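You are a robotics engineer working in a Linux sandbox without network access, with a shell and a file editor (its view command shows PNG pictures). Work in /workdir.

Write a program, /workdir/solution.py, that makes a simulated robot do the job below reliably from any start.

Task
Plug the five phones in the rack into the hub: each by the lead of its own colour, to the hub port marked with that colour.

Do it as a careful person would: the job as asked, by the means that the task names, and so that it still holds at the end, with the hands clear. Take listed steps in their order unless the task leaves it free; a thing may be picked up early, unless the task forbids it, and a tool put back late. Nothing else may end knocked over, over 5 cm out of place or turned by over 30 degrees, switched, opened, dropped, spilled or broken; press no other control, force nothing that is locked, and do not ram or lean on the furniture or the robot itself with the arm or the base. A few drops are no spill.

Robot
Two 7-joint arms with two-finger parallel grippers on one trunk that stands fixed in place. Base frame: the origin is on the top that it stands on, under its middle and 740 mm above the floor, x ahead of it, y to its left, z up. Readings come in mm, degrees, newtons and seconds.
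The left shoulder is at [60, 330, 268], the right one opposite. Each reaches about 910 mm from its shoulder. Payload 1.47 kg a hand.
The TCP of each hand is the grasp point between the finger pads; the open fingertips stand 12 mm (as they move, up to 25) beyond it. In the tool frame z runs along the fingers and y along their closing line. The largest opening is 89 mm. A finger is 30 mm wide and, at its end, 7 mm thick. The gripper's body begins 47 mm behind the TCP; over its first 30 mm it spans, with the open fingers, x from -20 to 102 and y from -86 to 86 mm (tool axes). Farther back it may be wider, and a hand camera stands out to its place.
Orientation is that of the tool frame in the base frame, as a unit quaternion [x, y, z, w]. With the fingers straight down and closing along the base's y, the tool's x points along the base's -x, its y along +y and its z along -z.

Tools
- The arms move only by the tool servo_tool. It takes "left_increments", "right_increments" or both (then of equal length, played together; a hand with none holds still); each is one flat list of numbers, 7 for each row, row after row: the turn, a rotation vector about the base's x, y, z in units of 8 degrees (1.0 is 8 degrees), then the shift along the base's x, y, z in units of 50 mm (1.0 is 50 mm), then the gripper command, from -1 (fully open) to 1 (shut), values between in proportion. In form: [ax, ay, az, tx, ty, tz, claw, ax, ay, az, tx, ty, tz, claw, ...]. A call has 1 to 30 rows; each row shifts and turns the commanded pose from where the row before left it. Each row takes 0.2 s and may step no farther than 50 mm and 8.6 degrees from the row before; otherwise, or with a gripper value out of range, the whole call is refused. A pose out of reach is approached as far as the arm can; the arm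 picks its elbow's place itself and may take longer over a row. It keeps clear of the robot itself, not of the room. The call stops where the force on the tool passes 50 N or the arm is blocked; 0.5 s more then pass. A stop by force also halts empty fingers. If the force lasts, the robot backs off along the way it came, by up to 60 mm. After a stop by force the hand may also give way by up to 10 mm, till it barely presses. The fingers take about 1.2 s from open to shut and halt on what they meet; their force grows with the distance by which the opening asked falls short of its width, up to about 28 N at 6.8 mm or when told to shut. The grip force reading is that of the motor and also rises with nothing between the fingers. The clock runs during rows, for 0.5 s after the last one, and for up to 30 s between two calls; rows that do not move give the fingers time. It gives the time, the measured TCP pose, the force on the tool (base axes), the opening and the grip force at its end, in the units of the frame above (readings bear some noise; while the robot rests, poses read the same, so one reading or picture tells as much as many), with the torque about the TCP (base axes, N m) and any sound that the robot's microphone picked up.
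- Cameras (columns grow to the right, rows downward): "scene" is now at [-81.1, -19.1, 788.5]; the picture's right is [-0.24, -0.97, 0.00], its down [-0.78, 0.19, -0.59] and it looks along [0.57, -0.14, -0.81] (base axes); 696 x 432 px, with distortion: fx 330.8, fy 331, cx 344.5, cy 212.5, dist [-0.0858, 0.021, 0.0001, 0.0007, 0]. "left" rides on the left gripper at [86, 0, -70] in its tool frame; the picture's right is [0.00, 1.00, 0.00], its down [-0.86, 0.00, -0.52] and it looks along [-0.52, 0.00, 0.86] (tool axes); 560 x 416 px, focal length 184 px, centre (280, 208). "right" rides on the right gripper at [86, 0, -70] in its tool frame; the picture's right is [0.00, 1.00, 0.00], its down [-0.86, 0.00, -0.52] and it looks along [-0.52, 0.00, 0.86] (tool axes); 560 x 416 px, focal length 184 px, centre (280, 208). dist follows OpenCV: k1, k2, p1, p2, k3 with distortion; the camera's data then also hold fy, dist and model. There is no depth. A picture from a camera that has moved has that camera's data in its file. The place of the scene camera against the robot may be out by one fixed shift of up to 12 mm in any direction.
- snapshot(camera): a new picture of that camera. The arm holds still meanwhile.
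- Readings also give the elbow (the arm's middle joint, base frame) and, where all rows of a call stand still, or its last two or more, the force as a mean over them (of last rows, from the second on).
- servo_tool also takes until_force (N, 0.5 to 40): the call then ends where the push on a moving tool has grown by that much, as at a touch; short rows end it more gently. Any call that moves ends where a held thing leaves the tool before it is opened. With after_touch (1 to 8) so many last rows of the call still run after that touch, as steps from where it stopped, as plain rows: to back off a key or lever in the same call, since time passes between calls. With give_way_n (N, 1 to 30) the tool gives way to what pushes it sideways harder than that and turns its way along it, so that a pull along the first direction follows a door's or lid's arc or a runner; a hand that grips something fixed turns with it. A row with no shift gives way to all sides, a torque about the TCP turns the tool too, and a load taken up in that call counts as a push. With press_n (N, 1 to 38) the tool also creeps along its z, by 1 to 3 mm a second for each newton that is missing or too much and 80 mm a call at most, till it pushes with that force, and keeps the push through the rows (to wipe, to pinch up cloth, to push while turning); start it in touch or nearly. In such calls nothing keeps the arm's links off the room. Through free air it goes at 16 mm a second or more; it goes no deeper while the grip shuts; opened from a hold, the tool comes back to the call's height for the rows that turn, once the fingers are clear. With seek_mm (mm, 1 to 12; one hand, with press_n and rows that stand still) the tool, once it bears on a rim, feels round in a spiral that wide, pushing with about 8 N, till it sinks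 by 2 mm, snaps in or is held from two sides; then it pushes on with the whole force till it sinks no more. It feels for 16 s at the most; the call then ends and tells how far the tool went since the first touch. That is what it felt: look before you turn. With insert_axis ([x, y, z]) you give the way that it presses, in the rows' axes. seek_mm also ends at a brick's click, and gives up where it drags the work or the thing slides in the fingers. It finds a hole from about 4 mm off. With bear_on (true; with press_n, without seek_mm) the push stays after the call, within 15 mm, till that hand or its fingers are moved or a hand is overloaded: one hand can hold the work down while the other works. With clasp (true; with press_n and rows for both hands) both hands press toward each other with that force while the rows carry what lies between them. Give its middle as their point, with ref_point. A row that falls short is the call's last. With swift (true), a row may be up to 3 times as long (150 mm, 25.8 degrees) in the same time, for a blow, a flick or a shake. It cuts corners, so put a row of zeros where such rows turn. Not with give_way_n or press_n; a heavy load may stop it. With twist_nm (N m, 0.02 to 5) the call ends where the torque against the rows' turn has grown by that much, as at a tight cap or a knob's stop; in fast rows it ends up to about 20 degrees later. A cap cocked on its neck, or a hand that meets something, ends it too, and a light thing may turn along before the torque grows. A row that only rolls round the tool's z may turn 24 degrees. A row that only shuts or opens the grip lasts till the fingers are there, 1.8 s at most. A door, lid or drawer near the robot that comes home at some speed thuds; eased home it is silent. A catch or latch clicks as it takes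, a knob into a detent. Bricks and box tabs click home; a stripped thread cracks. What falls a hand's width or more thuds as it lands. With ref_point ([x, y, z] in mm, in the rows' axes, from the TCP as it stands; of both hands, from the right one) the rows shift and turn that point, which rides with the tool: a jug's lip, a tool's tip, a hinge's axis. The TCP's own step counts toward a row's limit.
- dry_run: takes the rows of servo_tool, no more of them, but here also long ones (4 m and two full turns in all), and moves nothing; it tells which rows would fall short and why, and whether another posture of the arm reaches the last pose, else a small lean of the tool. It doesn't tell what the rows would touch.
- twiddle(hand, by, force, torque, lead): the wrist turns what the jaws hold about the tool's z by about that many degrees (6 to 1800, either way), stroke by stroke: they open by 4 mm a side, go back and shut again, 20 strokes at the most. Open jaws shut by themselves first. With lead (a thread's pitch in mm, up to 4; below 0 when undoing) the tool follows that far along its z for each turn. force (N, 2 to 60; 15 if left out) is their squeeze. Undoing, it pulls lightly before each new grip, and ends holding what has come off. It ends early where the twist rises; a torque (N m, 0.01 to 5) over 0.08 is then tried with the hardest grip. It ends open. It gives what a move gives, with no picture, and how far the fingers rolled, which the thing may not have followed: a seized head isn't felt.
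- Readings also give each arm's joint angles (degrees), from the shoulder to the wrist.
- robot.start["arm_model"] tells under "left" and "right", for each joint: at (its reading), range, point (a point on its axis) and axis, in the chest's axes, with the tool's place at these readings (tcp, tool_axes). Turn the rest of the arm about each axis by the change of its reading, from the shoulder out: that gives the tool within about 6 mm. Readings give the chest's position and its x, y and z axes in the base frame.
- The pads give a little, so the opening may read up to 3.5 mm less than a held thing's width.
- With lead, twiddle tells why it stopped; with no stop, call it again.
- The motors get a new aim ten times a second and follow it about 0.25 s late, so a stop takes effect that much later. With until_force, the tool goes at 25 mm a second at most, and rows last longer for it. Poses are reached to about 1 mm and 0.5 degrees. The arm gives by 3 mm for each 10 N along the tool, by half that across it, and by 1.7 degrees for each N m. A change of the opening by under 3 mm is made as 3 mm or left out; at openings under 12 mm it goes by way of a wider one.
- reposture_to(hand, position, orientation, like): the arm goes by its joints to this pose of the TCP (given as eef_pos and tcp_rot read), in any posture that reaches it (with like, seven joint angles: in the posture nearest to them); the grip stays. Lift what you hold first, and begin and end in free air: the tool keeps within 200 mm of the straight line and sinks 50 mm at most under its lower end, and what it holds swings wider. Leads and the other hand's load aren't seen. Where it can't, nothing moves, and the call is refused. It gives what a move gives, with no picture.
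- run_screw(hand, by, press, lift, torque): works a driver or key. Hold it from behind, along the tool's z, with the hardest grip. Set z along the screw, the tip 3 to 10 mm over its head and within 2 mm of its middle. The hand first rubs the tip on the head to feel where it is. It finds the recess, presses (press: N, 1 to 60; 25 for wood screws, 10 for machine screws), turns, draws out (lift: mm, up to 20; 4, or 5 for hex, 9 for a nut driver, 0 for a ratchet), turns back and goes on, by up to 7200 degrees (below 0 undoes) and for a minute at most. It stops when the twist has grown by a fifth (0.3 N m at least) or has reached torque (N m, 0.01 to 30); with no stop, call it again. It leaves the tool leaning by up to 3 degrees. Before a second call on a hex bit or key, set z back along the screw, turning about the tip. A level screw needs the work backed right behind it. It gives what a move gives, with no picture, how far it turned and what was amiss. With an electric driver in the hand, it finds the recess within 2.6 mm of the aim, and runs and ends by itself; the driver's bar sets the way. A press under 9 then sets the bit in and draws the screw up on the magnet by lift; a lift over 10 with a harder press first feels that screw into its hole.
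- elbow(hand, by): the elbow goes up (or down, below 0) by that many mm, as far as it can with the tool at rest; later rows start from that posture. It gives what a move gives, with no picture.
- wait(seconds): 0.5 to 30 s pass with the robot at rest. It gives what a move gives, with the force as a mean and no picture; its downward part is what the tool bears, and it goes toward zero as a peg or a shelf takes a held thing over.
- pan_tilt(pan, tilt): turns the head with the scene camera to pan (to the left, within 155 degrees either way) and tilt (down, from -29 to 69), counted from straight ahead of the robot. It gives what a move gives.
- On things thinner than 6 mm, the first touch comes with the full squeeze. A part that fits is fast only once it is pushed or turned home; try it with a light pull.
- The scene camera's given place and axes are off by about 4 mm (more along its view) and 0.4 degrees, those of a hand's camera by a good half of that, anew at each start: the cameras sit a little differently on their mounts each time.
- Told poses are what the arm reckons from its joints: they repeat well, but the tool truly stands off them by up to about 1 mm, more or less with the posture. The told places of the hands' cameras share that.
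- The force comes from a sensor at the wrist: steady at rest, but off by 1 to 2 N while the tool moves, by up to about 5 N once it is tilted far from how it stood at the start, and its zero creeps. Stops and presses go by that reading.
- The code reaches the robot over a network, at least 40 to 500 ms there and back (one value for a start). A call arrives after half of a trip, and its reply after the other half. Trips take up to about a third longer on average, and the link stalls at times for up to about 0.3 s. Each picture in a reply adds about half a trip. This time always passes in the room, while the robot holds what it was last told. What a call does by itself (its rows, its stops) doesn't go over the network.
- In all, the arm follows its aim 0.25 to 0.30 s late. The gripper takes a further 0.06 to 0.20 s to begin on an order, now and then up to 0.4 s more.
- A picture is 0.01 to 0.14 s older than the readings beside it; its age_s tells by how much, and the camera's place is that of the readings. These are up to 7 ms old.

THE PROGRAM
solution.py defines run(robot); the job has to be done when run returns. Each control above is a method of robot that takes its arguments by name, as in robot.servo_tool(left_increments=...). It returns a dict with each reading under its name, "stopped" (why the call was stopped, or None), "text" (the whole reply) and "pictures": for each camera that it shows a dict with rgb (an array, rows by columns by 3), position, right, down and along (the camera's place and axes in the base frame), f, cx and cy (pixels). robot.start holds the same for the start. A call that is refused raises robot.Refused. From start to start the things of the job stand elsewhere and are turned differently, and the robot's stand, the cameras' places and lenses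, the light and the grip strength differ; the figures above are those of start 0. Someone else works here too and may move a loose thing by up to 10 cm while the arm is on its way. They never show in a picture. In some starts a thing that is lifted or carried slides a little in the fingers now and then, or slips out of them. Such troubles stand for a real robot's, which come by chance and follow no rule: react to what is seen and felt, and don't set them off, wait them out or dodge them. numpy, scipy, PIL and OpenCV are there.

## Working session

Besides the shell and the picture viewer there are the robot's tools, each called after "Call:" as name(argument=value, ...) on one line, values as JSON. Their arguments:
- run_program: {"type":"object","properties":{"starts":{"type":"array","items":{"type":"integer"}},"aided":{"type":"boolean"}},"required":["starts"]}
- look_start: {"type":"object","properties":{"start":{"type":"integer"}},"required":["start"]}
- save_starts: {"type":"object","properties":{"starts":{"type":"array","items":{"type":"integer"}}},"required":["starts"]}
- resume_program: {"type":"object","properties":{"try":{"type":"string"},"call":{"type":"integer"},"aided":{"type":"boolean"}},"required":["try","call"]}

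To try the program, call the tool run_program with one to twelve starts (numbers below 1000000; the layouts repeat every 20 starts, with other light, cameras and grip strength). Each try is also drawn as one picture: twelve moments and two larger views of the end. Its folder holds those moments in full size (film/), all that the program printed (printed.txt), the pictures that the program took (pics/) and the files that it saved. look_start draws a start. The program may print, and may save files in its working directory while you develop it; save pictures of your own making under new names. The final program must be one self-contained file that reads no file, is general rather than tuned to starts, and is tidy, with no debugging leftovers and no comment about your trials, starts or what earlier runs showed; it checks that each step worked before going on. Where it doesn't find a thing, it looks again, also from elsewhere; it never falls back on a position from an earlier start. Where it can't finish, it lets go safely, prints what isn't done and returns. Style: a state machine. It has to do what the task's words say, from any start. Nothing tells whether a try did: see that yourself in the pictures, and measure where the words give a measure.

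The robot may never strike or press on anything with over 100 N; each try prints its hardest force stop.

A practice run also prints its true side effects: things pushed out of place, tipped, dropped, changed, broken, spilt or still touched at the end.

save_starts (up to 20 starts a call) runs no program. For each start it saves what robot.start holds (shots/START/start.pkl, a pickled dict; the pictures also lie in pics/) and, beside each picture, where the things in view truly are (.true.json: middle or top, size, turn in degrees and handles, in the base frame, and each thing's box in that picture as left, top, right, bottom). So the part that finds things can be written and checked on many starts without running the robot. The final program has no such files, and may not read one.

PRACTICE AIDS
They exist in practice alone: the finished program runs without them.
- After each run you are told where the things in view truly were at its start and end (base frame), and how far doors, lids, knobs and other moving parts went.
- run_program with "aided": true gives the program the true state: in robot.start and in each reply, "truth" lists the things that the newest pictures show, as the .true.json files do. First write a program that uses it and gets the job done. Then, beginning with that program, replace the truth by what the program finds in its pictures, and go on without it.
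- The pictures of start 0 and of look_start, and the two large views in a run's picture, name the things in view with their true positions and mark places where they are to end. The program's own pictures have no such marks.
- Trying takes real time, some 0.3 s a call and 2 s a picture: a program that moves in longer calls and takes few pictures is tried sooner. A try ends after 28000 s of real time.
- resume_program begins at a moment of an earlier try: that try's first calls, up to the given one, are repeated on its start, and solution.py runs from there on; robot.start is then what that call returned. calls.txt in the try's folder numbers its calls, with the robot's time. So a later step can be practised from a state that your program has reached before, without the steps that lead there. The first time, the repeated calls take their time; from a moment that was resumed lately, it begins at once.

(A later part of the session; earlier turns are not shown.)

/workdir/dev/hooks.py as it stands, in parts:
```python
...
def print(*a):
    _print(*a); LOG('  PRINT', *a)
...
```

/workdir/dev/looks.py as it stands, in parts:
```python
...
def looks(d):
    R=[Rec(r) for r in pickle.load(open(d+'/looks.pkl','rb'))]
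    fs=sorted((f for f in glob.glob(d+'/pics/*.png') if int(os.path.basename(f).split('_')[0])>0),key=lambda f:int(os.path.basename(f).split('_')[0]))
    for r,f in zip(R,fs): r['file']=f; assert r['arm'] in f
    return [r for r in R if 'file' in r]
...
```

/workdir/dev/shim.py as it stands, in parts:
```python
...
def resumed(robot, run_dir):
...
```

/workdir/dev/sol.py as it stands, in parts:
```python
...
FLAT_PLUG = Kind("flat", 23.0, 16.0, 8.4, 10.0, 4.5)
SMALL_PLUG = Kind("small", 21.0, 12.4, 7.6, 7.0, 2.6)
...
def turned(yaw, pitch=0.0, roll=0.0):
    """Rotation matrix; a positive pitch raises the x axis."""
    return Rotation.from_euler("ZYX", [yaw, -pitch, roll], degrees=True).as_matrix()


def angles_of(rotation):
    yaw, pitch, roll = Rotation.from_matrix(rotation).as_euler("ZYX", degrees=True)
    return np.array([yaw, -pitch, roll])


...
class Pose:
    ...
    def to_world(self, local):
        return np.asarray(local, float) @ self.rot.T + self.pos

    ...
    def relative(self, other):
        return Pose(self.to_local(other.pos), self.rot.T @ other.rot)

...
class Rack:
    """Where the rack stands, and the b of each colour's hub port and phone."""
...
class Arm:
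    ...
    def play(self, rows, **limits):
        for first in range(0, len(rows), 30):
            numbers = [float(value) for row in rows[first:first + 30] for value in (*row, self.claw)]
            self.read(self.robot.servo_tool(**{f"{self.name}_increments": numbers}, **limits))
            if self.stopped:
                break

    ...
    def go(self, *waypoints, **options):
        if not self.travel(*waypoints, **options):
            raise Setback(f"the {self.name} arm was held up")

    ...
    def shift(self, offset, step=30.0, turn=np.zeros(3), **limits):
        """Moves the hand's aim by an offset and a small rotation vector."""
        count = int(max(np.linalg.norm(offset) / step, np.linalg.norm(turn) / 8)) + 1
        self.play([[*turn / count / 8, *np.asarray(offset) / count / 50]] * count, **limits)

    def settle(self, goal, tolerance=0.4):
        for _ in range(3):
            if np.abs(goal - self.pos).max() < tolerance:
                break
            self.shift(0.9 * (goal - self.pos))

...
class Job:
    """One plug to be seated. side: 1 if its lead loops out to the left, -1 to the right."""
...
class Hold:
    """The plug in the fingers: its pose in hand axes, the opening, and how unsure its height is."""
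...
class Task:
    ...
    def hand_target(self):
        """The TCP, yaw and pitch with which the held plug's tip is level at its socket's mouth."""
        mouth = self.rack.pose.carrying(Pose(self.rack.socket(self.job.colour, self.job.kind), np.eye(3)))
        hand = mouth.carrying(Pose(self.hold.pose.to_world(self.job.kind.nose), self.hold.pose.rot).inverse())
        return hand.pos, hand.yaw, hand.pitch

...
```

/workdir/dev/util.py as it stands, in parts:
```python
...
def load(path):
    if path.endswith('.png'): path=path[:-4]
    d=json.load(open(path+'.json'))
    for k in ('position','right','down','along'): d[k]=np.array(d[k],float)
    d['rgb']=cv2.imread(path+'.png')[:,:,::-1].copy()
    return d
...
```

```bash
cd /workdir; grep -n "^\[3[89][0-9] \|^\[4[0-3][0-9] " runs/033_start130/log.txt | cut -c1-200; echo; grep -n "^\[3[7-9][0-9] \|^\[4[0-9][0-9] \|^\[5[0-4][0-9] " runs/033_start134/log.txt | cut -c1-260
```

```text
108:[382 550s]    seated? yellow small True [-0.1  0.2  0. ] 0.19 true None
109:[382 550s] FIND red flat r [414.8  52.3 170.6] [ 44  13   3 111  -1  56  43]
110:[386 556s]    plug flat [ 637.4 -308.9   11.3] [-179    2    1] 0.04 true None other [ 360.4 -315.5   12.2] [ 3 14 -3]
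111:[386 556s] INSPECT red flat r [ 516.1 -244.   308.6] [ 24  -3 -12 107  -1  76  11]
112:[395 572s]    plug flat [ 638.7 -312.    10.6] [-179   -4   22] 0.10 true None other [ 360.4 -315.5   12.2] [ 3 14 -3]
113:[395 572s] GRIP red flat r [ 633.7 -313.7   56. ] [ -19   34   24  102  -18   47 -168]
114:[400 580s]   PRINT Setback in GRIP: the fingers missed the plug
115:[400 580s] RECOVER red flat r [ 632.3 -303.9   37.2] [  -6   37   16  100  -33   51 -152]
116:[403 585s] RESURVEY red flat r [ 630.6 -304.7  166.8] [ -19   25   26   97  -12   61 -171]
117:[414 605s]    rack resurveyed [341.6 133.7] 4.62
118:[414 605s] FIND red flat r [358.7 155.1 170.1] [ 46  22  14  98  -6  60 132]
119:[418 610s]    plug flat [ 638.8 -315.8    5.2] [-180    4    2] 0.04 true None other [ 356.5 -316.9    5.9] [ 2 13 -4]
120:[418 610s] INSPECT red flat r [ 517.9 -241.3  309.9] [ 17  -3  -6 106   0  76  11]
121:[426 624s]    plug flat [ 639.7 -317.2   10. ] [-180    0    4] 0.11 true None other [ 356.5 -316.9    5.9] [ 2 13 -4]
122:[426 624s] GRIP red flat r [ 634.2 -317.3   53.8] [ -19   35   23  102  -18   47 -168]
123:[432 633s]    held [ -7.6  -0.  -22.3] [0 0 0] 15.8 True 0.9
124:[432 633s] CARRY red flat r [ 631.7 -317.3   51. ] [ -19   35   23  103  -18   46 -167]
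125:[432 633s]    landing [ 196.5 -229.3    0. ] -47.38148401037812
126:[437 652s] AIM red flat r [434.9  89.2 165. ] [-89 -30 129 100  26  63  26]
127:[439 655s] PUSH red flat r [429.9  88.4 110.7] [-91 -34 132 103  30  57  24]

106:[374 511s]    probe [-0.4 -0.2] True touch [-2.4 -0.1  0.3] end [-8.6  0.6  0.3] rest [ 0.9 -0.2  0.5] F 0.7:-0 -0.8:1 -2.4:3 -2.9:6 -3.1:7 -3.2:11 -3.9:12 -5.1:13 -5.3:16 -5.3:19 -8.6:16
107:[374 511s] RELEASE yellow small r [449.5 -43.4  70.6] [ 23  17  14 124  -6  40  26]
108:[379 515s]    seated? yellow small True [-0.3 -0.7  0. ] 0.12 true None
109:[379 515s] FIND red flat r [382.  -59.8 169.3] [ 23  -5  17 133   2  52  25]
110:[383 519s]    plug flat [ 561.8 -437.5   14.1] [180  -3   2] 0.04 true None other [ 284.8 -433.7    9.8] [ 0 15 -3]
111:[383 519s] INSPECT red flat r [ 444.3 -365.   310.8] [  5 -18  -8 122  -3  76  -3]
112:[392 533s]    plug flat [ 563.7 -438.6    9. ] [179   0   2] 0.06 true None other [ 284.8 -433.7    9.8] [ 0 15 -3]
113:[392 533s] GRIP red flat r [ 558.8 -439.1   53.5] [  2  23 -15 119   9  39 162]
114:[399 542s]    held [ -7.4  -0.  -21.3] [0 1 0] 16.0 True 0.9
115:[399 542s] CARRY red flat r [ 556.2 -439.6   51.7] [  3  23 -16 119   9  39 162]
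116:[399 542s]    landing [ 196.5 -229.3    0. ] -37.88222708657345
117:[404 559s] AIM red flat r [397.3 -18.8 163.1] [ 26   3  17 125  -1  52  29]
118:[406 561s] PUSH red flat r [392.7 -20.4 109.3] [ 26   7  17 130  -3  44  31]
119:[418 572s]    probe [-0.9 -0.2] False touch [-4.4 -0.5 -1.1] end [-4.8 -0.5 -1. ] rest [ 0.6 -0.4 -0.8] F -0.6:-0 -2.0:0 -3.2:2 -4.4:5 -4.6:6 -4.7:8 -4.8:11
120:[431 583s]    probe [ 0.1 -0.6] False touch [-4.5 -0.4 -1. ] end [-6.5 -0.4 -0.8] rest [0.4 0.2 0.5] F -4.5:5 -4.8:6 -4.8:8 -5.2:11 -5.8:14 -6.1:16 -6.5:20
121:[440 592s]    probe [-0.6 -0.6] False touch [-1.9 -0.1  2.5] end [-2.5 -0.4  5.9] rest [1.2 0.7 7.3] F -1.9:6 -2.2:10 -2.5:13
122:[458 608s]    probe [0.3 0.1] False touch [-4.  -0.2 -0.9] end [-9.2 -0.3 -0.3] rest [-2.2  1.1  0.3] F -2.9:1 -4.0:3 -4.5:6 -5.1:8 -5.2:9 -6.1:13 -6.3:17 -6.5:17 -6.6:22 -7.2:23 -7.5:25 -8.8:25 -9.0:28 -9.2:31
123:[460 610s]   PRINT Setback in PUSH: the right arm was held up
124:[460 610s] RECOVER red flat r [380.5 -24.1 109.5] [ 26   5  17 133  -2  42  32]
125:[462 612s] PUT_DOWN red flat r [390.5 -21.3 109.5] [ 26   6  17 131  -3  42  32]
126:[463 615s]   PRINT Setback in PUT_DOWN: the right arm was held up
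127:[463 615s] RECOVER red flat r [381.3 -54.1 110.7] [ 24   2  16 137   0  42  27]
128:[467 620s] RESURVEY red flat r [381.6 -54.2 169.3] [ 24  -4  16 132   2  53  26]
129:[477 632s]    rack resurveyed [297.    9.4] 13.94
130:[477 632s] FIND red flat r [306.9  32.3 170.3] [ 38  -2  18 130   1  52 115]
131:[481 636s]    plug flat [374.  -31.3  63.4] [11 10 -2] 0.08 true None other [ 566.1 -149.8    4.8] [106   6  -2]
132:[481 636s] INSPECT red flat r [401.8  16.6 310.5] [ 35   2  10 102   0  77  46]
133:[490 648s]    plug small [ 566.6 -151.4    4. ] [106   1   3] 0.06 true None other [374.  -31.3  63.4] [11 10 -2]
134:[490 648s] GRIP red flat r [ 564.4 -145.5   48.9] [ 24  27  -4 113   3  40 -88]
135:[496 656s]    held [ -8.5  -0.  -21.1] [0 1 0] 12.5 False 0.9
136:[496 656s] PUT_DOWN red flat r [ 563.6 -143.2   46.3] [ 24  27  -4 112   2  41 -87]
137:[504 690s] FIND red flat r [ 204.2 -138.2  169.8] [ 33 -48  19 164  16  64 -64]
138:[508 695s]    plug small [132.4 112.4   7.3] [-78   0   3] 0.07 true None other [ 207.6 -144.9   10.6] [102  17   0]
139:[508 695s] INSPECT red flat r [183.4  57.7 310. ] [ -6 -36  60 116  31  85  46]
140:[517 707s]    plug flat [132.4 113.    6. ] [-72  16   2] 0.08 true None other [ 207.6 -144.9   10.6] [102  17   0]
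141:[517 707s] GRIP red flat r [134.7 108.2  50.3] [-34 -33 114 131  44  44 121]
142:[523 717s]    held [ -6.8  -0.  -18.8] [0 2 0] 16.0 True 0.9
143:[523 717s] CARRY red flat r [132.9 111.1  47.1] [-43 -25 124 132  34  39 127]
144:[523 717s]    landing [ 196.5 -229.3    0. ] -38.06331875606347
145:[528 732s] AIM red flat r [396.1 -19.4 160.9] [-35  61  99 121 -61  82  72]
146:[530 734s] PUSH red flat r [391.2 -20.4 106.3] [-34  64  92 123 -64  78  72]
147:[546 749s]    probe [ 0.8 -0.5] True touch [-2.7 -0.   1.2] end [-9.6 -0.6  1.1] rest [ 2.1  5.3 -2.7] F -0.2:0 -0.9:2 -2.7:3 -3.0:5 -4.1:6 -4.8:9 -5.5:9 -8.5:8 -9.5:10 -9.6:12 -9.6:15
148:[546 749s] RELEASE red flat r [362.5 -28.6 107.6] [-37  63  94 128 -64  77  76]
```

```bash
cd /workdir/dev; python - <<'EOF'
import pickle,numpy as np
np.set_printoptions(precision=2,suppress=True,linewidth=200)
P=pickle.load(open('/workdir/runs/033_start134/presses.pkl','rb'))
for p in P:
    if p['job'] in (('red','flat'),):
        print(p['n'],p['job'],p['ok'],p['nose']); print(p['tr'])
EOF
```

```text
418 ('red', 'flat') False [-29.2    0.   -21.19]
[[-0.55 -0.34 -0.49 -0.05 -0.19  0.1   0.02 -0.   -0.01 -0.    0.24  0.13 16.  ]
 [-2.01 -0.38 -1.19  0.31 -0.39 -1.8   0.01 -0.07  0.01 -0.3  -0.3  -0.45 16.  ]
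 [-3.2  -0.6  -1.19  1.84 -0.05 -3.6   0.02 -0.14  0.   -0.04 -0.1   0.13 16.  ]
 [-4.41 -0.5  -1.09  4.83  0.33 -2.5   0.01 -0.15  0.    0.04 -0.34  0.02 16.  ]
 [-4.58 -0.35 -1.19  5.84 -0.13 -1.8  -0.01 -0.17  0.03  0.08 -0.    0.02 16.  ]
 [-4.7  -0.43 -1.09  7.83 -0.01 -0.6  -0.02 -0.22  0.02  0.18 -0.13  0.02 16.  ]
 [-4.82 -0.5  -0.99 11.04  0.42 -2.   -0.01 -0.32  0.02  0.27 -0.37 -0.11 16.  ]]
431 ('red', 'flat') False [-29.2    0.   -21.19]
[[-4.48 -0.38 -0.99  4.85 -0.39 -3.5  -0.02 -0.17  0.02  0.14 -0.47 -0.11 16.  ]
 [-4.8  -0.4  -1.09  6.48  0.74 -2.6  -0.01 -0.19  0.    0.17 -0.24 -0.22 16.  ]
 [-4.85 -0.18 -1.19  8.27 -1.56 -2.1  -0.02 -0.22  0.02 -0.13  0.14  0.13 16.  ]
 [-5.23 -0.09 -1.19 10.65  0.52 -1.2  -0.05 -0.24  0.04  0.07 -0.12  0.02 16.  ]
 [-5.79 -0.25 -1.09 13.56  1.02 -2.7  -0.04 -0.33 -0.01  0.16 -0.36 -0.11 16.  ]
 [-6.13 -0.38 -0.79 15.81 -1.5  -1.6  -0.01 -0.34  0.01  0.13 -0.59 -0.22 16.  ]
 [-6.54 -0.37 -0.79 19.98 -0.08 -3.    0.1  -0.47 -0.06  0.14 -0.47 -0.11 16.  ]]
440 ('red', 'flat') False [-29.2    0.   -21.19]
[[-1.93 -0.09  2.51  6.48  1.15  5.4   0.06  0.04 -0.01  0.21 -0.83 -0.22 16.  ]
 [-2.23 -0.02  4.21 10.43  0.47  4.5   0.03 -0.09 -0.07 -0.19 -0.32 -0.11 16.  ]
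 [-2.52 -0.36  5.91 13.41  0.85  2.9   0.05 -0.18 -0.05 -0.1  -0.56 -0.11 16.  ]]
458 ('red', 'flat') False [-29.2    0.   -21.19]
[[-2.91 -0.67 -1.09  1.41 -0.15 -3.2   0.02 -0.14  0.01 -0.14  0.03  0.25 16.  ]
 [-4.02 -0.18 -0.89  2.76 -0.08 -1.4  -0.01 -0.11  0.   -0.04 -0.1   0.25 16.  ]
 [-4.53 -0.57 -0.89  5.55 -0.06 -2.3   0.02 -0.17  0.    0.3  -0.15 -0.34 16.  ]
 [-5.11 -0.43 -0.69  8.42  0.67 -1.7  -0.02 -0.23 -0.01  0.14 -0.47  0.02 16.  ]
 [-5.21 -0.4  -0.79  9.24 -1.4  -0.8   0.02 -0.23  0.02 -0.06 -0.22 -0.11 16.  ]
 [-6.06 -0.5  -0.59 12.93  0.56 -2.3  -0.04 -0.35  0.01 -0.09 -0.44 -0.11 16.  ]
 [-6.35 -0.42 -0.49 16.71  0.85 -3.3  -0.03 -0.45  0.    0.13 -0.59  0.02 16.  ]
 [-6.47 -0.5  -0.69 17.1  -0.9  -1.2  -0.06 -0.4   0.09  0.04 -0.34 -0.22 16.  ]
 [-6.59 -0.57 -0.69 21.81  1.42 -4.2  -0.1  -0.58  0.02  0.3  -0.15 -0.11 16.  ]
 [-7.2  -0.52 -0.69 22.99  1.23 -3.4   0.11 -0.63 -0.07  0.06 -0.23 -0.11 16.  ]
 [-7.51 -0.54 -0.59 24.93 -1.73 -1.4  -0.12 -0.61  0.09  0.05 -0.23 -0.22 16.  ]
 [-8.77 -0.23 -0.49 24.79 -1.08 -0.6   0.02 -0.65 -0.08  0.18 -0.13  0.13 16.  ]
 [-8.99 -0.27 -0.39 27.7   0.66 -2.8   0.09 -0.83  0.04  0.16 -0.36  0.25 16.  ]
 [-9.21 -0.32 -0.29 30.85 -0.75 -2.3  -0.07 -0.81 -0.04  0.25 -0.49 -0.11 16.  ]]
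546 ('red', 'flat') True [-28.99   0.   -18.54]
[[-0.18  0.1   0.96  0.22  0.46  1.2  -0.    0.03 -0.01  0.03 -0.12  0.2  16.  ]
 [-0.88  0.17  0.86  1.53 -0.07  2.7   0.02  0.07  0.    0.04 -0.01  0.09 16.  ]
 [-2.68 -0.    1.16  3.22  1.36  0.1   0.01 -0.05 -0.03 -0.1  -0.22  0.09 16.  ]
 [-3.04 -0.22  1.06  5.24 -0.06  0.1  -0.   -0.13  0.01 -0.08  0.   -0.27 16.  ]
 [-4.06 -0.18  0.96  6.11  0.13 -0.5   0.02 -0.13 -0.01 -0.11 -0.22 -0.27 16.  ]
 [-4.78 -0.61  1.06  8.63  0.74 -1.3   0.01 -0.2  -0.02 -0.21 -0.1  -0.27 16.  ]
 [-5.49 -0.54  0.96  9.46  0.74 -1.2   0.02 -0.23 -0.03  0.22 -0.38 -0.16 16.  ]
 [-8.52 -0.31  0.96  7.86  0.52  0.2   0.01 -0.16  0.   -0.18  0.13  0.09 16.  ]
 [-9.54 -0.67  1.06 10.26  1.47 -1.7   0.01 -0.19 -0.05  0.15 -0.02  0.08 16.  ]
 [-9.64 -0.65  1.06 12.2  -0.66  0.3   0.01 -0.19  0.01  0.14 -0.14  0.08 16.  ]
 [-9.64 -0.65  1.06 15.06  0.07 -0.4   0.01 -0.24  0.04  0.24 -0.27 -0.05 16.  ]]
```

```bash
cd /workdir/dev; cat > t45.py <<'EOF'
import pickle,glob,numpy as np,sys,re
np.set_printoptions(precision=2,suppress=True,linewidth=200)
def load(runs):
    rows=[]
    for f in sorted(sum([glob.glob(f'/workdir/runs/{a}_*/presses.pkl') for a in runs],[])):
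        seen=set()
        for p in pickle.load(open(f,'rb')):
            t=p['tr']
            if len(t)<3 or p['job'] in seen: continue
            deep=t[:,0].min()<-3.5
            if not deep: continue
            seen.add(p['job'])
            tip=10 if p['job'][1]=='flat' else 7
            j=len(t)-1
            if p['ok']:
                end=t[-1,0]; j=max([k for k in range(len(t)) if t[k,0]>end+1.6] or [0])
            s=t[:j+1]; c=s[s[:,3]>3]
            if not len(c): continue
            nx,_,nz=p['nose']; res=c[:,7]-(nz*c[:,3]-nx*c[:,5])/1000
            rows.append(dict(run=f.split('/')[-2],n=p['n'],job=p['job'],ok=p['ok'],pk=s[:,3].max(),fz=c[:,5].mean(),fb=c[:,4].mean(),res=res.mean(),z=c[:,2].mean(),b=c[:,1].mean(),nz=nz,pitch=c[:,10].mean(),yaw=c[:,11].mean(),mz=(c[:,8]-nx*c[:,4]/1000).mean(),mx=(c[:,6]+nz*c[:,4]/1000).mean()))
    return rows
if __name__=='__main__':
  for runs in (['028','032'],['033']):
    R=load(runs); print(runs)
    for kind in('flat','small'):
        r=[x for x in R if x['job'][1]==kind]; pk=np.array([x['pk'] for x in r])
        print(kind,len(r),'pk',np.percentile(pk,[10,50,90,100]),'fail',sum(not x['ok'] for x in r),{c:round(np.mean([x['pk'] for x in r if x['job'][0]==c]),1) for c in('green','blue','purple','yellow','red')})
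        for k in('fz','fb','res','z','b','nz','pitch','yaw','mz','mx'):
            v=np.array([x[k] for x in r]); print('   ',k,v.mean().round(3),v.std().round(3),'corr',np.corrcoef(v,pk)[0,1].round(2),'abs',np.corrcoef(abs(v-np.median(v)),pk)[0,1].round(2))
EOF
python t45.py
```

```text
['028', '032']
flat 120 pk [ 9.6  13.44 21.41 30.12] fail 3 {'green': np.float64(13.9), 'blue': np.float64(14.2), 'purple': np.float64(15.0), 'yellow': np.float64(13.1), 'red': np.float64(17.1)}
    fz -0.876 0.432 corr -0.38 abs 0.02
    fb 0.619 0.484 corr 0.24 abs 0.01
    res 0.015 0.035 corr 0.15 abs -0.12
    z -0.044 0.656 corr -0.06 abs 0.17
    b -0.399 0.425 corr -0.26 abs -0.02
    nz -21.362 0.704 corr -0.09 abs 0.26
    pitch -0.656 0.243 corr -0.65 abs 0.36
    yaw -0.361 0.194 corr -0.22 abs 0.12
    mz 0.003 0.011 corr 0.31 abs 0.08
    mx -0.001 0.03 corr -0.14 abs 0.12
small 119 pk [ 9.62 13.6  19.24 25.22] fail 2 {'green': np.float64(14.1), 'blue': np.float64(15.5), 'purple': np.float64(13.0), 'yellow': np.float64(14.7), 'red': np.float64(13.8)}
    fz -1.167 0.338 corr -0.55 abs 0.06
    fb 0.43 0.499 corr 0.04 abs 0.06
    res 0.005 0.031 corr 0.15 abs 0.01
    z 0.444 0.512 corr 0.01 abs 0.27
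    b -0.175 0.415 corr -0.02 abs -0.02
    nz -20.747 0.481 corr -0.06 abs -0.13
    pitch -0.812 0.249 corr -0.64 abs 0.14
    yaw -0.116 0.292 corr -0.11 abs 0.1
    mz 0.001 0.01 corr 0.02 abs 0.08
    mx 0.001 0.03 corr -0.07 abs 0.03
['033']
flat 60 pk [ 9.63 14.29 19.97 24.22] fail 2 {'green': np.float64(15.6), 'blue': np.float64(13.9), 'purple': np.float64(13.8), 'yellow': np.float64(15.3), 'red': np.float64(15.7)}
    fz -1.139 0.561 corr -0.28 abs -0.02
    fb 0.678 0.413 corr 0.27 abs -0.06
    res 0.014 0.025 corr -0.01 abs -0.14
    z -0.301 0.535 corr 0.09 abs 0.15
    b -0.231 0.329 corr -0.04 abs 0.17
    nz -21.391 0.613 corr -0.14 abs -0.09
    pitch -0.203 0.055 corr -0.54 abs -0.1
    yaw -0.084 0.044 corr -0.31 abs -0.01
    mz 0.002 0.009 corr 0.06 abs -0.1
    mx 0.004 0.031 corr 0.14 abs -0.26
small 60 pk [ 9.48 14.04 19.09 21.76] fail 2 {'green': np.float64(15.7), 'blue': np.float64(14.8), 'purple': np.float64(11.5), 'yellow': np.float64(15.6), 'red': np.float64(14.4)}
    fz -1.355 0.333 corr -0.51 abs -0.19
    fb 0.46 0.574 corr 0.28 abs 0.05
    res 0.009 0.034 corr -0.05 abs 0.0
    z 0.33 0.406 corr 0.3 abs 0.32
    b -0.109 0.378 corr 0.1 abs 0.14
    nz -20.843 0.605 corr -0.09 abs -0.02
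    pitch -0.263 0.065 corr -0.31 abs -0.23
    yaw -0.036 0.073 corr -0.26 abs 0.28
    mz 0.004 0.01 corr 0.16 abs 0.14
    mx -0.009 0.03 corr -0.16 abs 0.03
```

```bash
cd /workdir; head -5 dev/e[5-9].py dev/x1.py dev/x2.py | cut -c1-200; sed -n '400,412p' runs/033_start134/calls.txt | cut -c1-200
```

```text
==> dev/e5.py <==
def run(robot):
    g = Rig(robot)
    hub = np.array([386, 57, 0.]); yaw = -2
    Q = Rot.from_euler('z', yaw, degrees=True)
    H = lambda a, b, z: hub + Q.apply([a, b, z])

==> dev/e6.py <==
def run(robot):
    g = Rig(robot)
    hub = np.array([386, 57, 0.]); yaw = -2
    Q = Rot.from_euler('z', yaw, degrees=True)
    H = lambda a, b, z: hub + Q.apply([a, b, z])

==> dev/e7.py <==
def run(robot):
    g = Rig(robot)
    hub = np.array([386, 57, 0.]); yaw = -2
    Q = Rot.from_euler('z', yaw, degrees=True)
    H = lambda a, b, z: hub + Q.apply([a, b, z])

==> dev/e8.py <==
import numpy as np
from scipy.spatial.transform import Rotation as Rot
np.set_printoptions(precision=1, suppress=True)
UP = np.array([0., 0., 1.])
def rz(d): return Rot.from_euler('z', d, degrees=True).as_matrix()

==> dev/e9.py <==
def run(robot):
    t=resumed(robot,'014_start1'); arm=t.left; arm.claw=1.0
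    p0=arm.pos.copy(); yaw=arm.yaw
    def regrip():
        nonlocal p0,yaw

==> dev/x1.py <==
import pickle,time
np.set_printoptions(precision=2,suppress=True,linewidth=200)
def run(robot):
    T={t['name']:t for t in robot.start['truth']}
    store={'cal':{}, 'plugs':[], 'T':T}

==> dev/x2.py <==

np.set_printoptions(precision=1, suppress=True, linewidth=250)
def run(robot):
    t=resumed(robot,'021_start18'); arm=t.left; arm.claw=1.0; ax=t.rack.pose.rot
    home=t.rack.pose.carrying(Pose(t.rack.socket('blue',SMALL_PLUG)+(10.5,0,0),np.eye(3)))
400 546.0 s servo_tool
401 549.7 s servo_tool
402 551.4 s servo_tool
403 553.4 s wait
404 558.6 s servo_tool
405 558.7 s snapshot
406 560.7 s servo_tool
407 562.1 s servo_tool
408 562.9 s servo_tool
409 563.7 s servo_tool
410 564.5 s servo_tool
411 565.5 s servo_tool
412 566.5 s servo_tool
```

```bash
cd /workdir
cat > dev/x5.py <<'EOF'
np.set_printoptions(precision=2,suppress=True,linewidth=250)
def setup(robot,run_dir,call,armname):
    R=_pk.load(open('/workdir/runs/'+run_dir+'/looks.pkl','rb')); r=[r for r in R if r['n']<=call and r['held']][-1]
    t=resumed(robot,run_dir); t.rack=Rack(Pose(*r['rack'][0]),r['rack'][1],r['rack'][2]); arm=t.arm=getattr(t,armname); arm.claw=1.0
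    kind=FLAT_PLUG if r['job'][1]=='flat' else SMALL_PLUG
    t.job=Job(r['job'][0],kind,-1,None); t.hold=Hold(Pose(*r['held'][1]),arm.opening,0.9,True); return t
def truth(robot,t):
    r=robot.snapshot(camera=t.arm.name)
    for x in r.get('truth',[]):
        if x['name']==f'{t.job.colour} {t.job.kind.name} plug':
            R=turned(x['yaw']-90,90-x['tilt']); p=t.arm.hand.relative(Pose(np.array(x['centre'])+R[:,0]*t.job.kind.tip/2,R)); print('   inhand',p.pos,angles_of(p.rot),'assumed',t.hold.pose.pos,angles_of(t.hold.pose.rot))
def trial(t,name,spot,dp=0,dy=0,bias=0,gain=0.3,wig=0,dith=0,limit=21,step0=1.8):
    arm,axes=t.arm,t.rack.pose.rot; target,yaw,pitch=t.hand_target(); nose=t.hold.pose.to_world(t.job.kind.nose)
    att=(yaw+dy,pitch+dp); want=turned(*att); target=target+turned(yaw,pitch)@nose-want@nose
    start=target+axes@(3,*spot); arm.go((start,*att),step=5); arm.settle(start)
    rest,aim,step,wound,tr,ok=arm.force,arm.pos,np.array([-4.,0,0]),np.zeros(3),[],False; f=np.zeros(3)
    for _ in range(24):
        turn=0.7*Rotation.from_matrix(want@arm.hand.rot.T).as_rotvec(degrees=True)
        rows=[[*turn/8,*axes@step/50]] if step[0]>-3 else [[*turn/16,*axes@step/100]]*2
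        if f[0]>6 and (wig or dith):
            lever=-(arm.hand.rot@nose); pts=[(0,0),(1,0),(0,1),(-1,0),(0,-1),(0,0)]; pts=[(0,0),(1,0),(1,0),(0,1),(0,1),(-1,0),(-1,0),(0,-1),(0,-1),(0,0)]
            for p,q in zip(pts,pts[1:]):
                d=axes@np.array([0,q[0]-p[0],q[1]-p[1]],float); rv=wig*d
                rows.append([*rv/8,*(np.cross(np.radians(rv),lever)+dith*d)/50])
        arm.play(rows); aim,wound=aim+axes@step,wound+turn
        f,pl=(arm.force-rest)@axes,(arm.pos-target)@axes
        if 'snap' in arm.heard: ok=True; break
        tr.append(np.r_[pl,f])
        if arm.stopped or f[0]>limit: break
        step=np.array([-step0,gain*f[1],gain*(f[2]-bias*(f[0]>2))])
    tr=np.array(tr); c=tr[tr[:,3]>3] if (tr[:,3]>3).any() else tr
    print(f'{name:12s}',ok,f'pk {tr[:,3].max():.1f} fz {c[:,5].mean():.1f} fb {c[:,4].mean():.1f} bz {c[-1,1]:.1f} {c[-1,2]:.1f} |',' '.join(f'{x[0]:.1f}:{x[3]:.0f}' for x in tr),flush=True)
    arm.shift(arm.pos-aim,step=4,turn=-wound); pull=0
    for _ in range(16):
        f,pl=(arm.force-rest)@axes,(arm.pos-target)@axes; pull=min(pull,f[0])
        if pl[0]>3: break
        arm.shift(axes@(2.5,0.3*f[1],0.3*f[2]))
    return ok
EOF
cat > dev/x5a.py <<'EOF'
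def run(robot):
    t=setup(robot,'033_start134',406,'right'); truth(robot,t); s=(-0.3,-0.8)
    for name,k in [('base',{}),('p+2',dict(dp=2)),('p-2',dict(dp=-2)),('base',{}),('bias+2',dict(bias=2)),('bias-2',dict(bias=-2)),('y+2',dict(dy=2)),('y-2',dict(dy=-2)),('wig1.5',dict(wig=1.5)),('dith1',dict(dith=1)),('base',{}),('p+4',dict(dp=4)),('p-4',dict(dp=-4)),('wig3',dict(wig=3)),('dith2',dict(dith=2)),('base',{})]:
        trial(t,name,s,**k)
        if name=='base': truth(robot,t)
EOF
cat dev/sol.py dev/shim.py dev/x5.py dev/x5a.py > solution.py; python -m py_compile solution.py && echo ok
```

```text
ok
```

Call:
resume_program(try="033_start134", call=406, aided=true)

```text
start 134: the program ran to its end; ended at 856 s after 315 calls; force stops 0; side effects: fr lead red a is still touched; picture: runs/034_start134/film.png
truly, at the start (base frame, mm): green lead middle [435.0, -474.0, 7.0]; green flat plug middle [292.0, -472.0, 9.0], turned 89.0 degrees; green small plug middle [577.0, -477.0, 9.0], turned -91.0 degrees; red lead middle [424.0, -436.0, 7.0]; red flat plug middle [568.0, -439.0, 9.0], turned -91.0 degrees; red small plug middle [283.0, -434.0, 9.0], turned 89.0 degrees; purple lead middle [436.0, -398.0, 7.0]; purple flat plug middle [292.0, -396.0, 9.0], turned 89.0 degrees; purple small plug middle [577.0, -401.0, 9.0], turned -91.0 degrees; blue lead middle [424.0, -360.0, 7.0]; blue flat plug middle [567.0, -363.0, 9.0], turned -91.0 degrees; blue small plug middle [282.0, -357.0, 9.0], turned 89.0 degrees; yellow lead middle [434.0, -322.0, 7.0]; yellow flat plug middle [291.0, -320.0, 9.0], turned 89.0 degrees; yellow small plug middle [575.0, -325.0, 9.0], turned -91.0 degrees; flashing hub middle [298.0, 10.0, 86.0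], turned 104.0 degrees
truly, at the end (base frame, mm): green lead middle [419.0, 115.0, 44.0]; green flat plug middle [313.0, 121.0, 88.0], turned 105.0 degrees; green small plug middle [416.0, 40.0, 49.0], turned 106.0 degrees; red lead middle [482.0, -51.0, 39.0]; red flat plug middle [365.0, -28.0, 91.0], turned 104.0 degrees; red small plug middle [567.0, -148.0, 4.0], turned -152.0 degrees; purple lead middle [414.0, 137.0, 56.0]; purple flat plug middle [325.0, 70.0, 88.0], turned 103.0 degrees; purple small plug middle [374.0, 211.0, 49.0], turned 104.0 degrees; blue lead middle [434.0, 63.0, 46.0]; blue flat plug middle [338.0, 19.0, 88.0], turned 102.0 degrees; blue small plug middle [395.0, 125.0, 49.0], turned 103.0 degrees; yellow lead middle [451.0, -23.0, 43.0]; yellow flat plug middle [363.0, -81.0, 88.0], turned 106.0 degrees; yellow small plug middle [438.0, -46.0, 49.0], turned 104.0 degrees; cased phone middle [356.0, -66.0, 49.0], turned 104.0 degrees
   inhand [ -7.05   0.24 -23.14] [-0.14 -6.77 -0.03] assumed [ -7.45  -0.   -21.28] [0.   0.69 0.  ]
base         False pk 22.6 fz -2.1 fb 0.4 bz -0.2 -1.2 | -0.7:0 -2.3:1 -3.2:2 -4.5:5 -4.8:8 -5.5:9 -6.1:13 -6.2:16 -6.3:19 -6.5:20 -6.8:23
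   inhand [ -7.57   0.13 -23.48] [-0.27 -5.75 -0.15] assumed [ -7.45  -0.   -21.28] [0.   0.69 0.  ]
p+2          True pk 15.8 fz -1.3 fb 0.1 bz -0.1 -1.1 | -0.7:-0 -2.4:2 -3.1:3 -4.0:6 -5.1:7 -6.1:9 -6.5:11 -7.0:13 -7.4:16 -9.6:13
p-2          False pk 23.4 fz -2.3 fb 0.2 bz -0.7 -0.8 | -1.1:0 -1.9:1 -3.1:3 -4.0:6 -4.3:9 -5.2:11 -5.3:13 -5.6:15 -5.8:18 -6.2:20 -6.2:23
base         False pk 22.7 fz -1.8 fb 0.1 bz -0.5 -0.4 | -1.5:0 -2.3:2 -3.6:3 -4.1:6 -4.4:10 -5.7:10 -5.9:13 -6.3:16 -6.6:18 -7.0:21 -7.6:23
   inhand [ -7.18  -0.   -22.72] [-0.15 -5.2  -0.1 ] assumed [ -7.45  -0.   -21.28] [0.   0.69 0.  ]
bias+2       False pk 21.7 fz -0.2 fb -0.0 bz -0.6 -0.5 | -0.6:0 -2.2:1 -3.5:3 -4.4:4 -4.9:7 -5.3:9 -5.9:11 -6.2:14 -6.8:16 -7.3:18 -7.7:22
bias-2       True pk 8.9 fz -2.2 fb 0.4 bz -0.6 0.7 | -1.2:0 -1.8:1 -3.4:3 -4.0:5 -5.9:8 -6.2:9 -8.5:8
y+2          True pk 10.8 fz -0.7 fb -0.1 bz -0.8 0.6 | -0.9:0 -1.9:1 -3.6:3 -4.4:6 -5.0:6 -6.0:9 -6.7:11 -8.6:9
y-2          True pk 10.6 fz -0.6 fb 0.0 bz -0.2 0.6 | -1.1:0 -2.2:1 -3.6:3 -4.2:5 -5.3:7 -6.2:9 -6.6:11 -8.9:10
wig1.5       True pk 10.4 fz -0.9 fb 0.7 bz -0.6 -0.2 | -1.0:0 -2.4:1 -3.5:2 -4.5:5 -4.8:7 -6.6:8 -7.4:10 -9.4:10
dith1        True pk 13.4 fz -1.1 fb -0.0 bz -0.4 0.3 | -1.1:0 -1.8:1 -3.9:2 -4.7:5 -5.6:7 -6.6:8 -7.4:10 -7.8:13
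base         True pk 14.8 fz -1.6 fb 0.4 bz -0.6 0.3 | -1.3:0 -2.3:0 -4.0:2 -4.7:5 -5.8:7 -6.4:8 -6.7:12 -7.4:13 -7.6:15
   inhand [ -7.01   0.61 -23.15] [-0.01 -3.19  0.02] assumed [ -7.45  -0.   -21.28] [0.   0.69 0.  ]
p+4          True pk 10.5 fz -0.1 fb -0.3 bz -0.4 0.3 | -1.0:-0 -2.0:0 -3.3:3 -4.6:4 -5.9:6 -6.4:8 -7.3:10 -9.5:8
p-4          False pk 22.3 fz -1.8 fb 0.2 bz -0.4 0.5 | -1.1:-0 -2.4:0 -3.9:2 -4.9:4 -5.2:7 -5.3:11 -5.7:13 -6.0:15 -6.6:18 -6.7:20 -7.0:22
wig3         True pk 8.2 fz -1.0 fb 0.5 bz -0.5 0.3 | -1.4:-0 -2.3:1 -4.2:2 -5.0:6 -5.0:6 -7.2:6 -8.0:8
dith2        True pk 11.7 fz -1.3 fb 0.2 bz -0.5 0.5 | -0.8:0 -2.4:0 -3.7:1 -5.1:4 -5.2:6 -6.9:6 -7.8:9 -8.2:12 -10.2:12
base         True pk 10.8 fz -0.4 fb 0.2 bz -0.4 1.0 | -0.1:0 -1.9:0 -2.9:4 -3.0:6 -5.5:4 -6.3:6 -7.2:9 -8.1:11 -10.0:9
   inhand [ -6.92   0.27 -23.35] [-0.01 -2.3   0.03] assumed [ -7.45  -0.   -21.28] [0.   0.69 0.  ]
```

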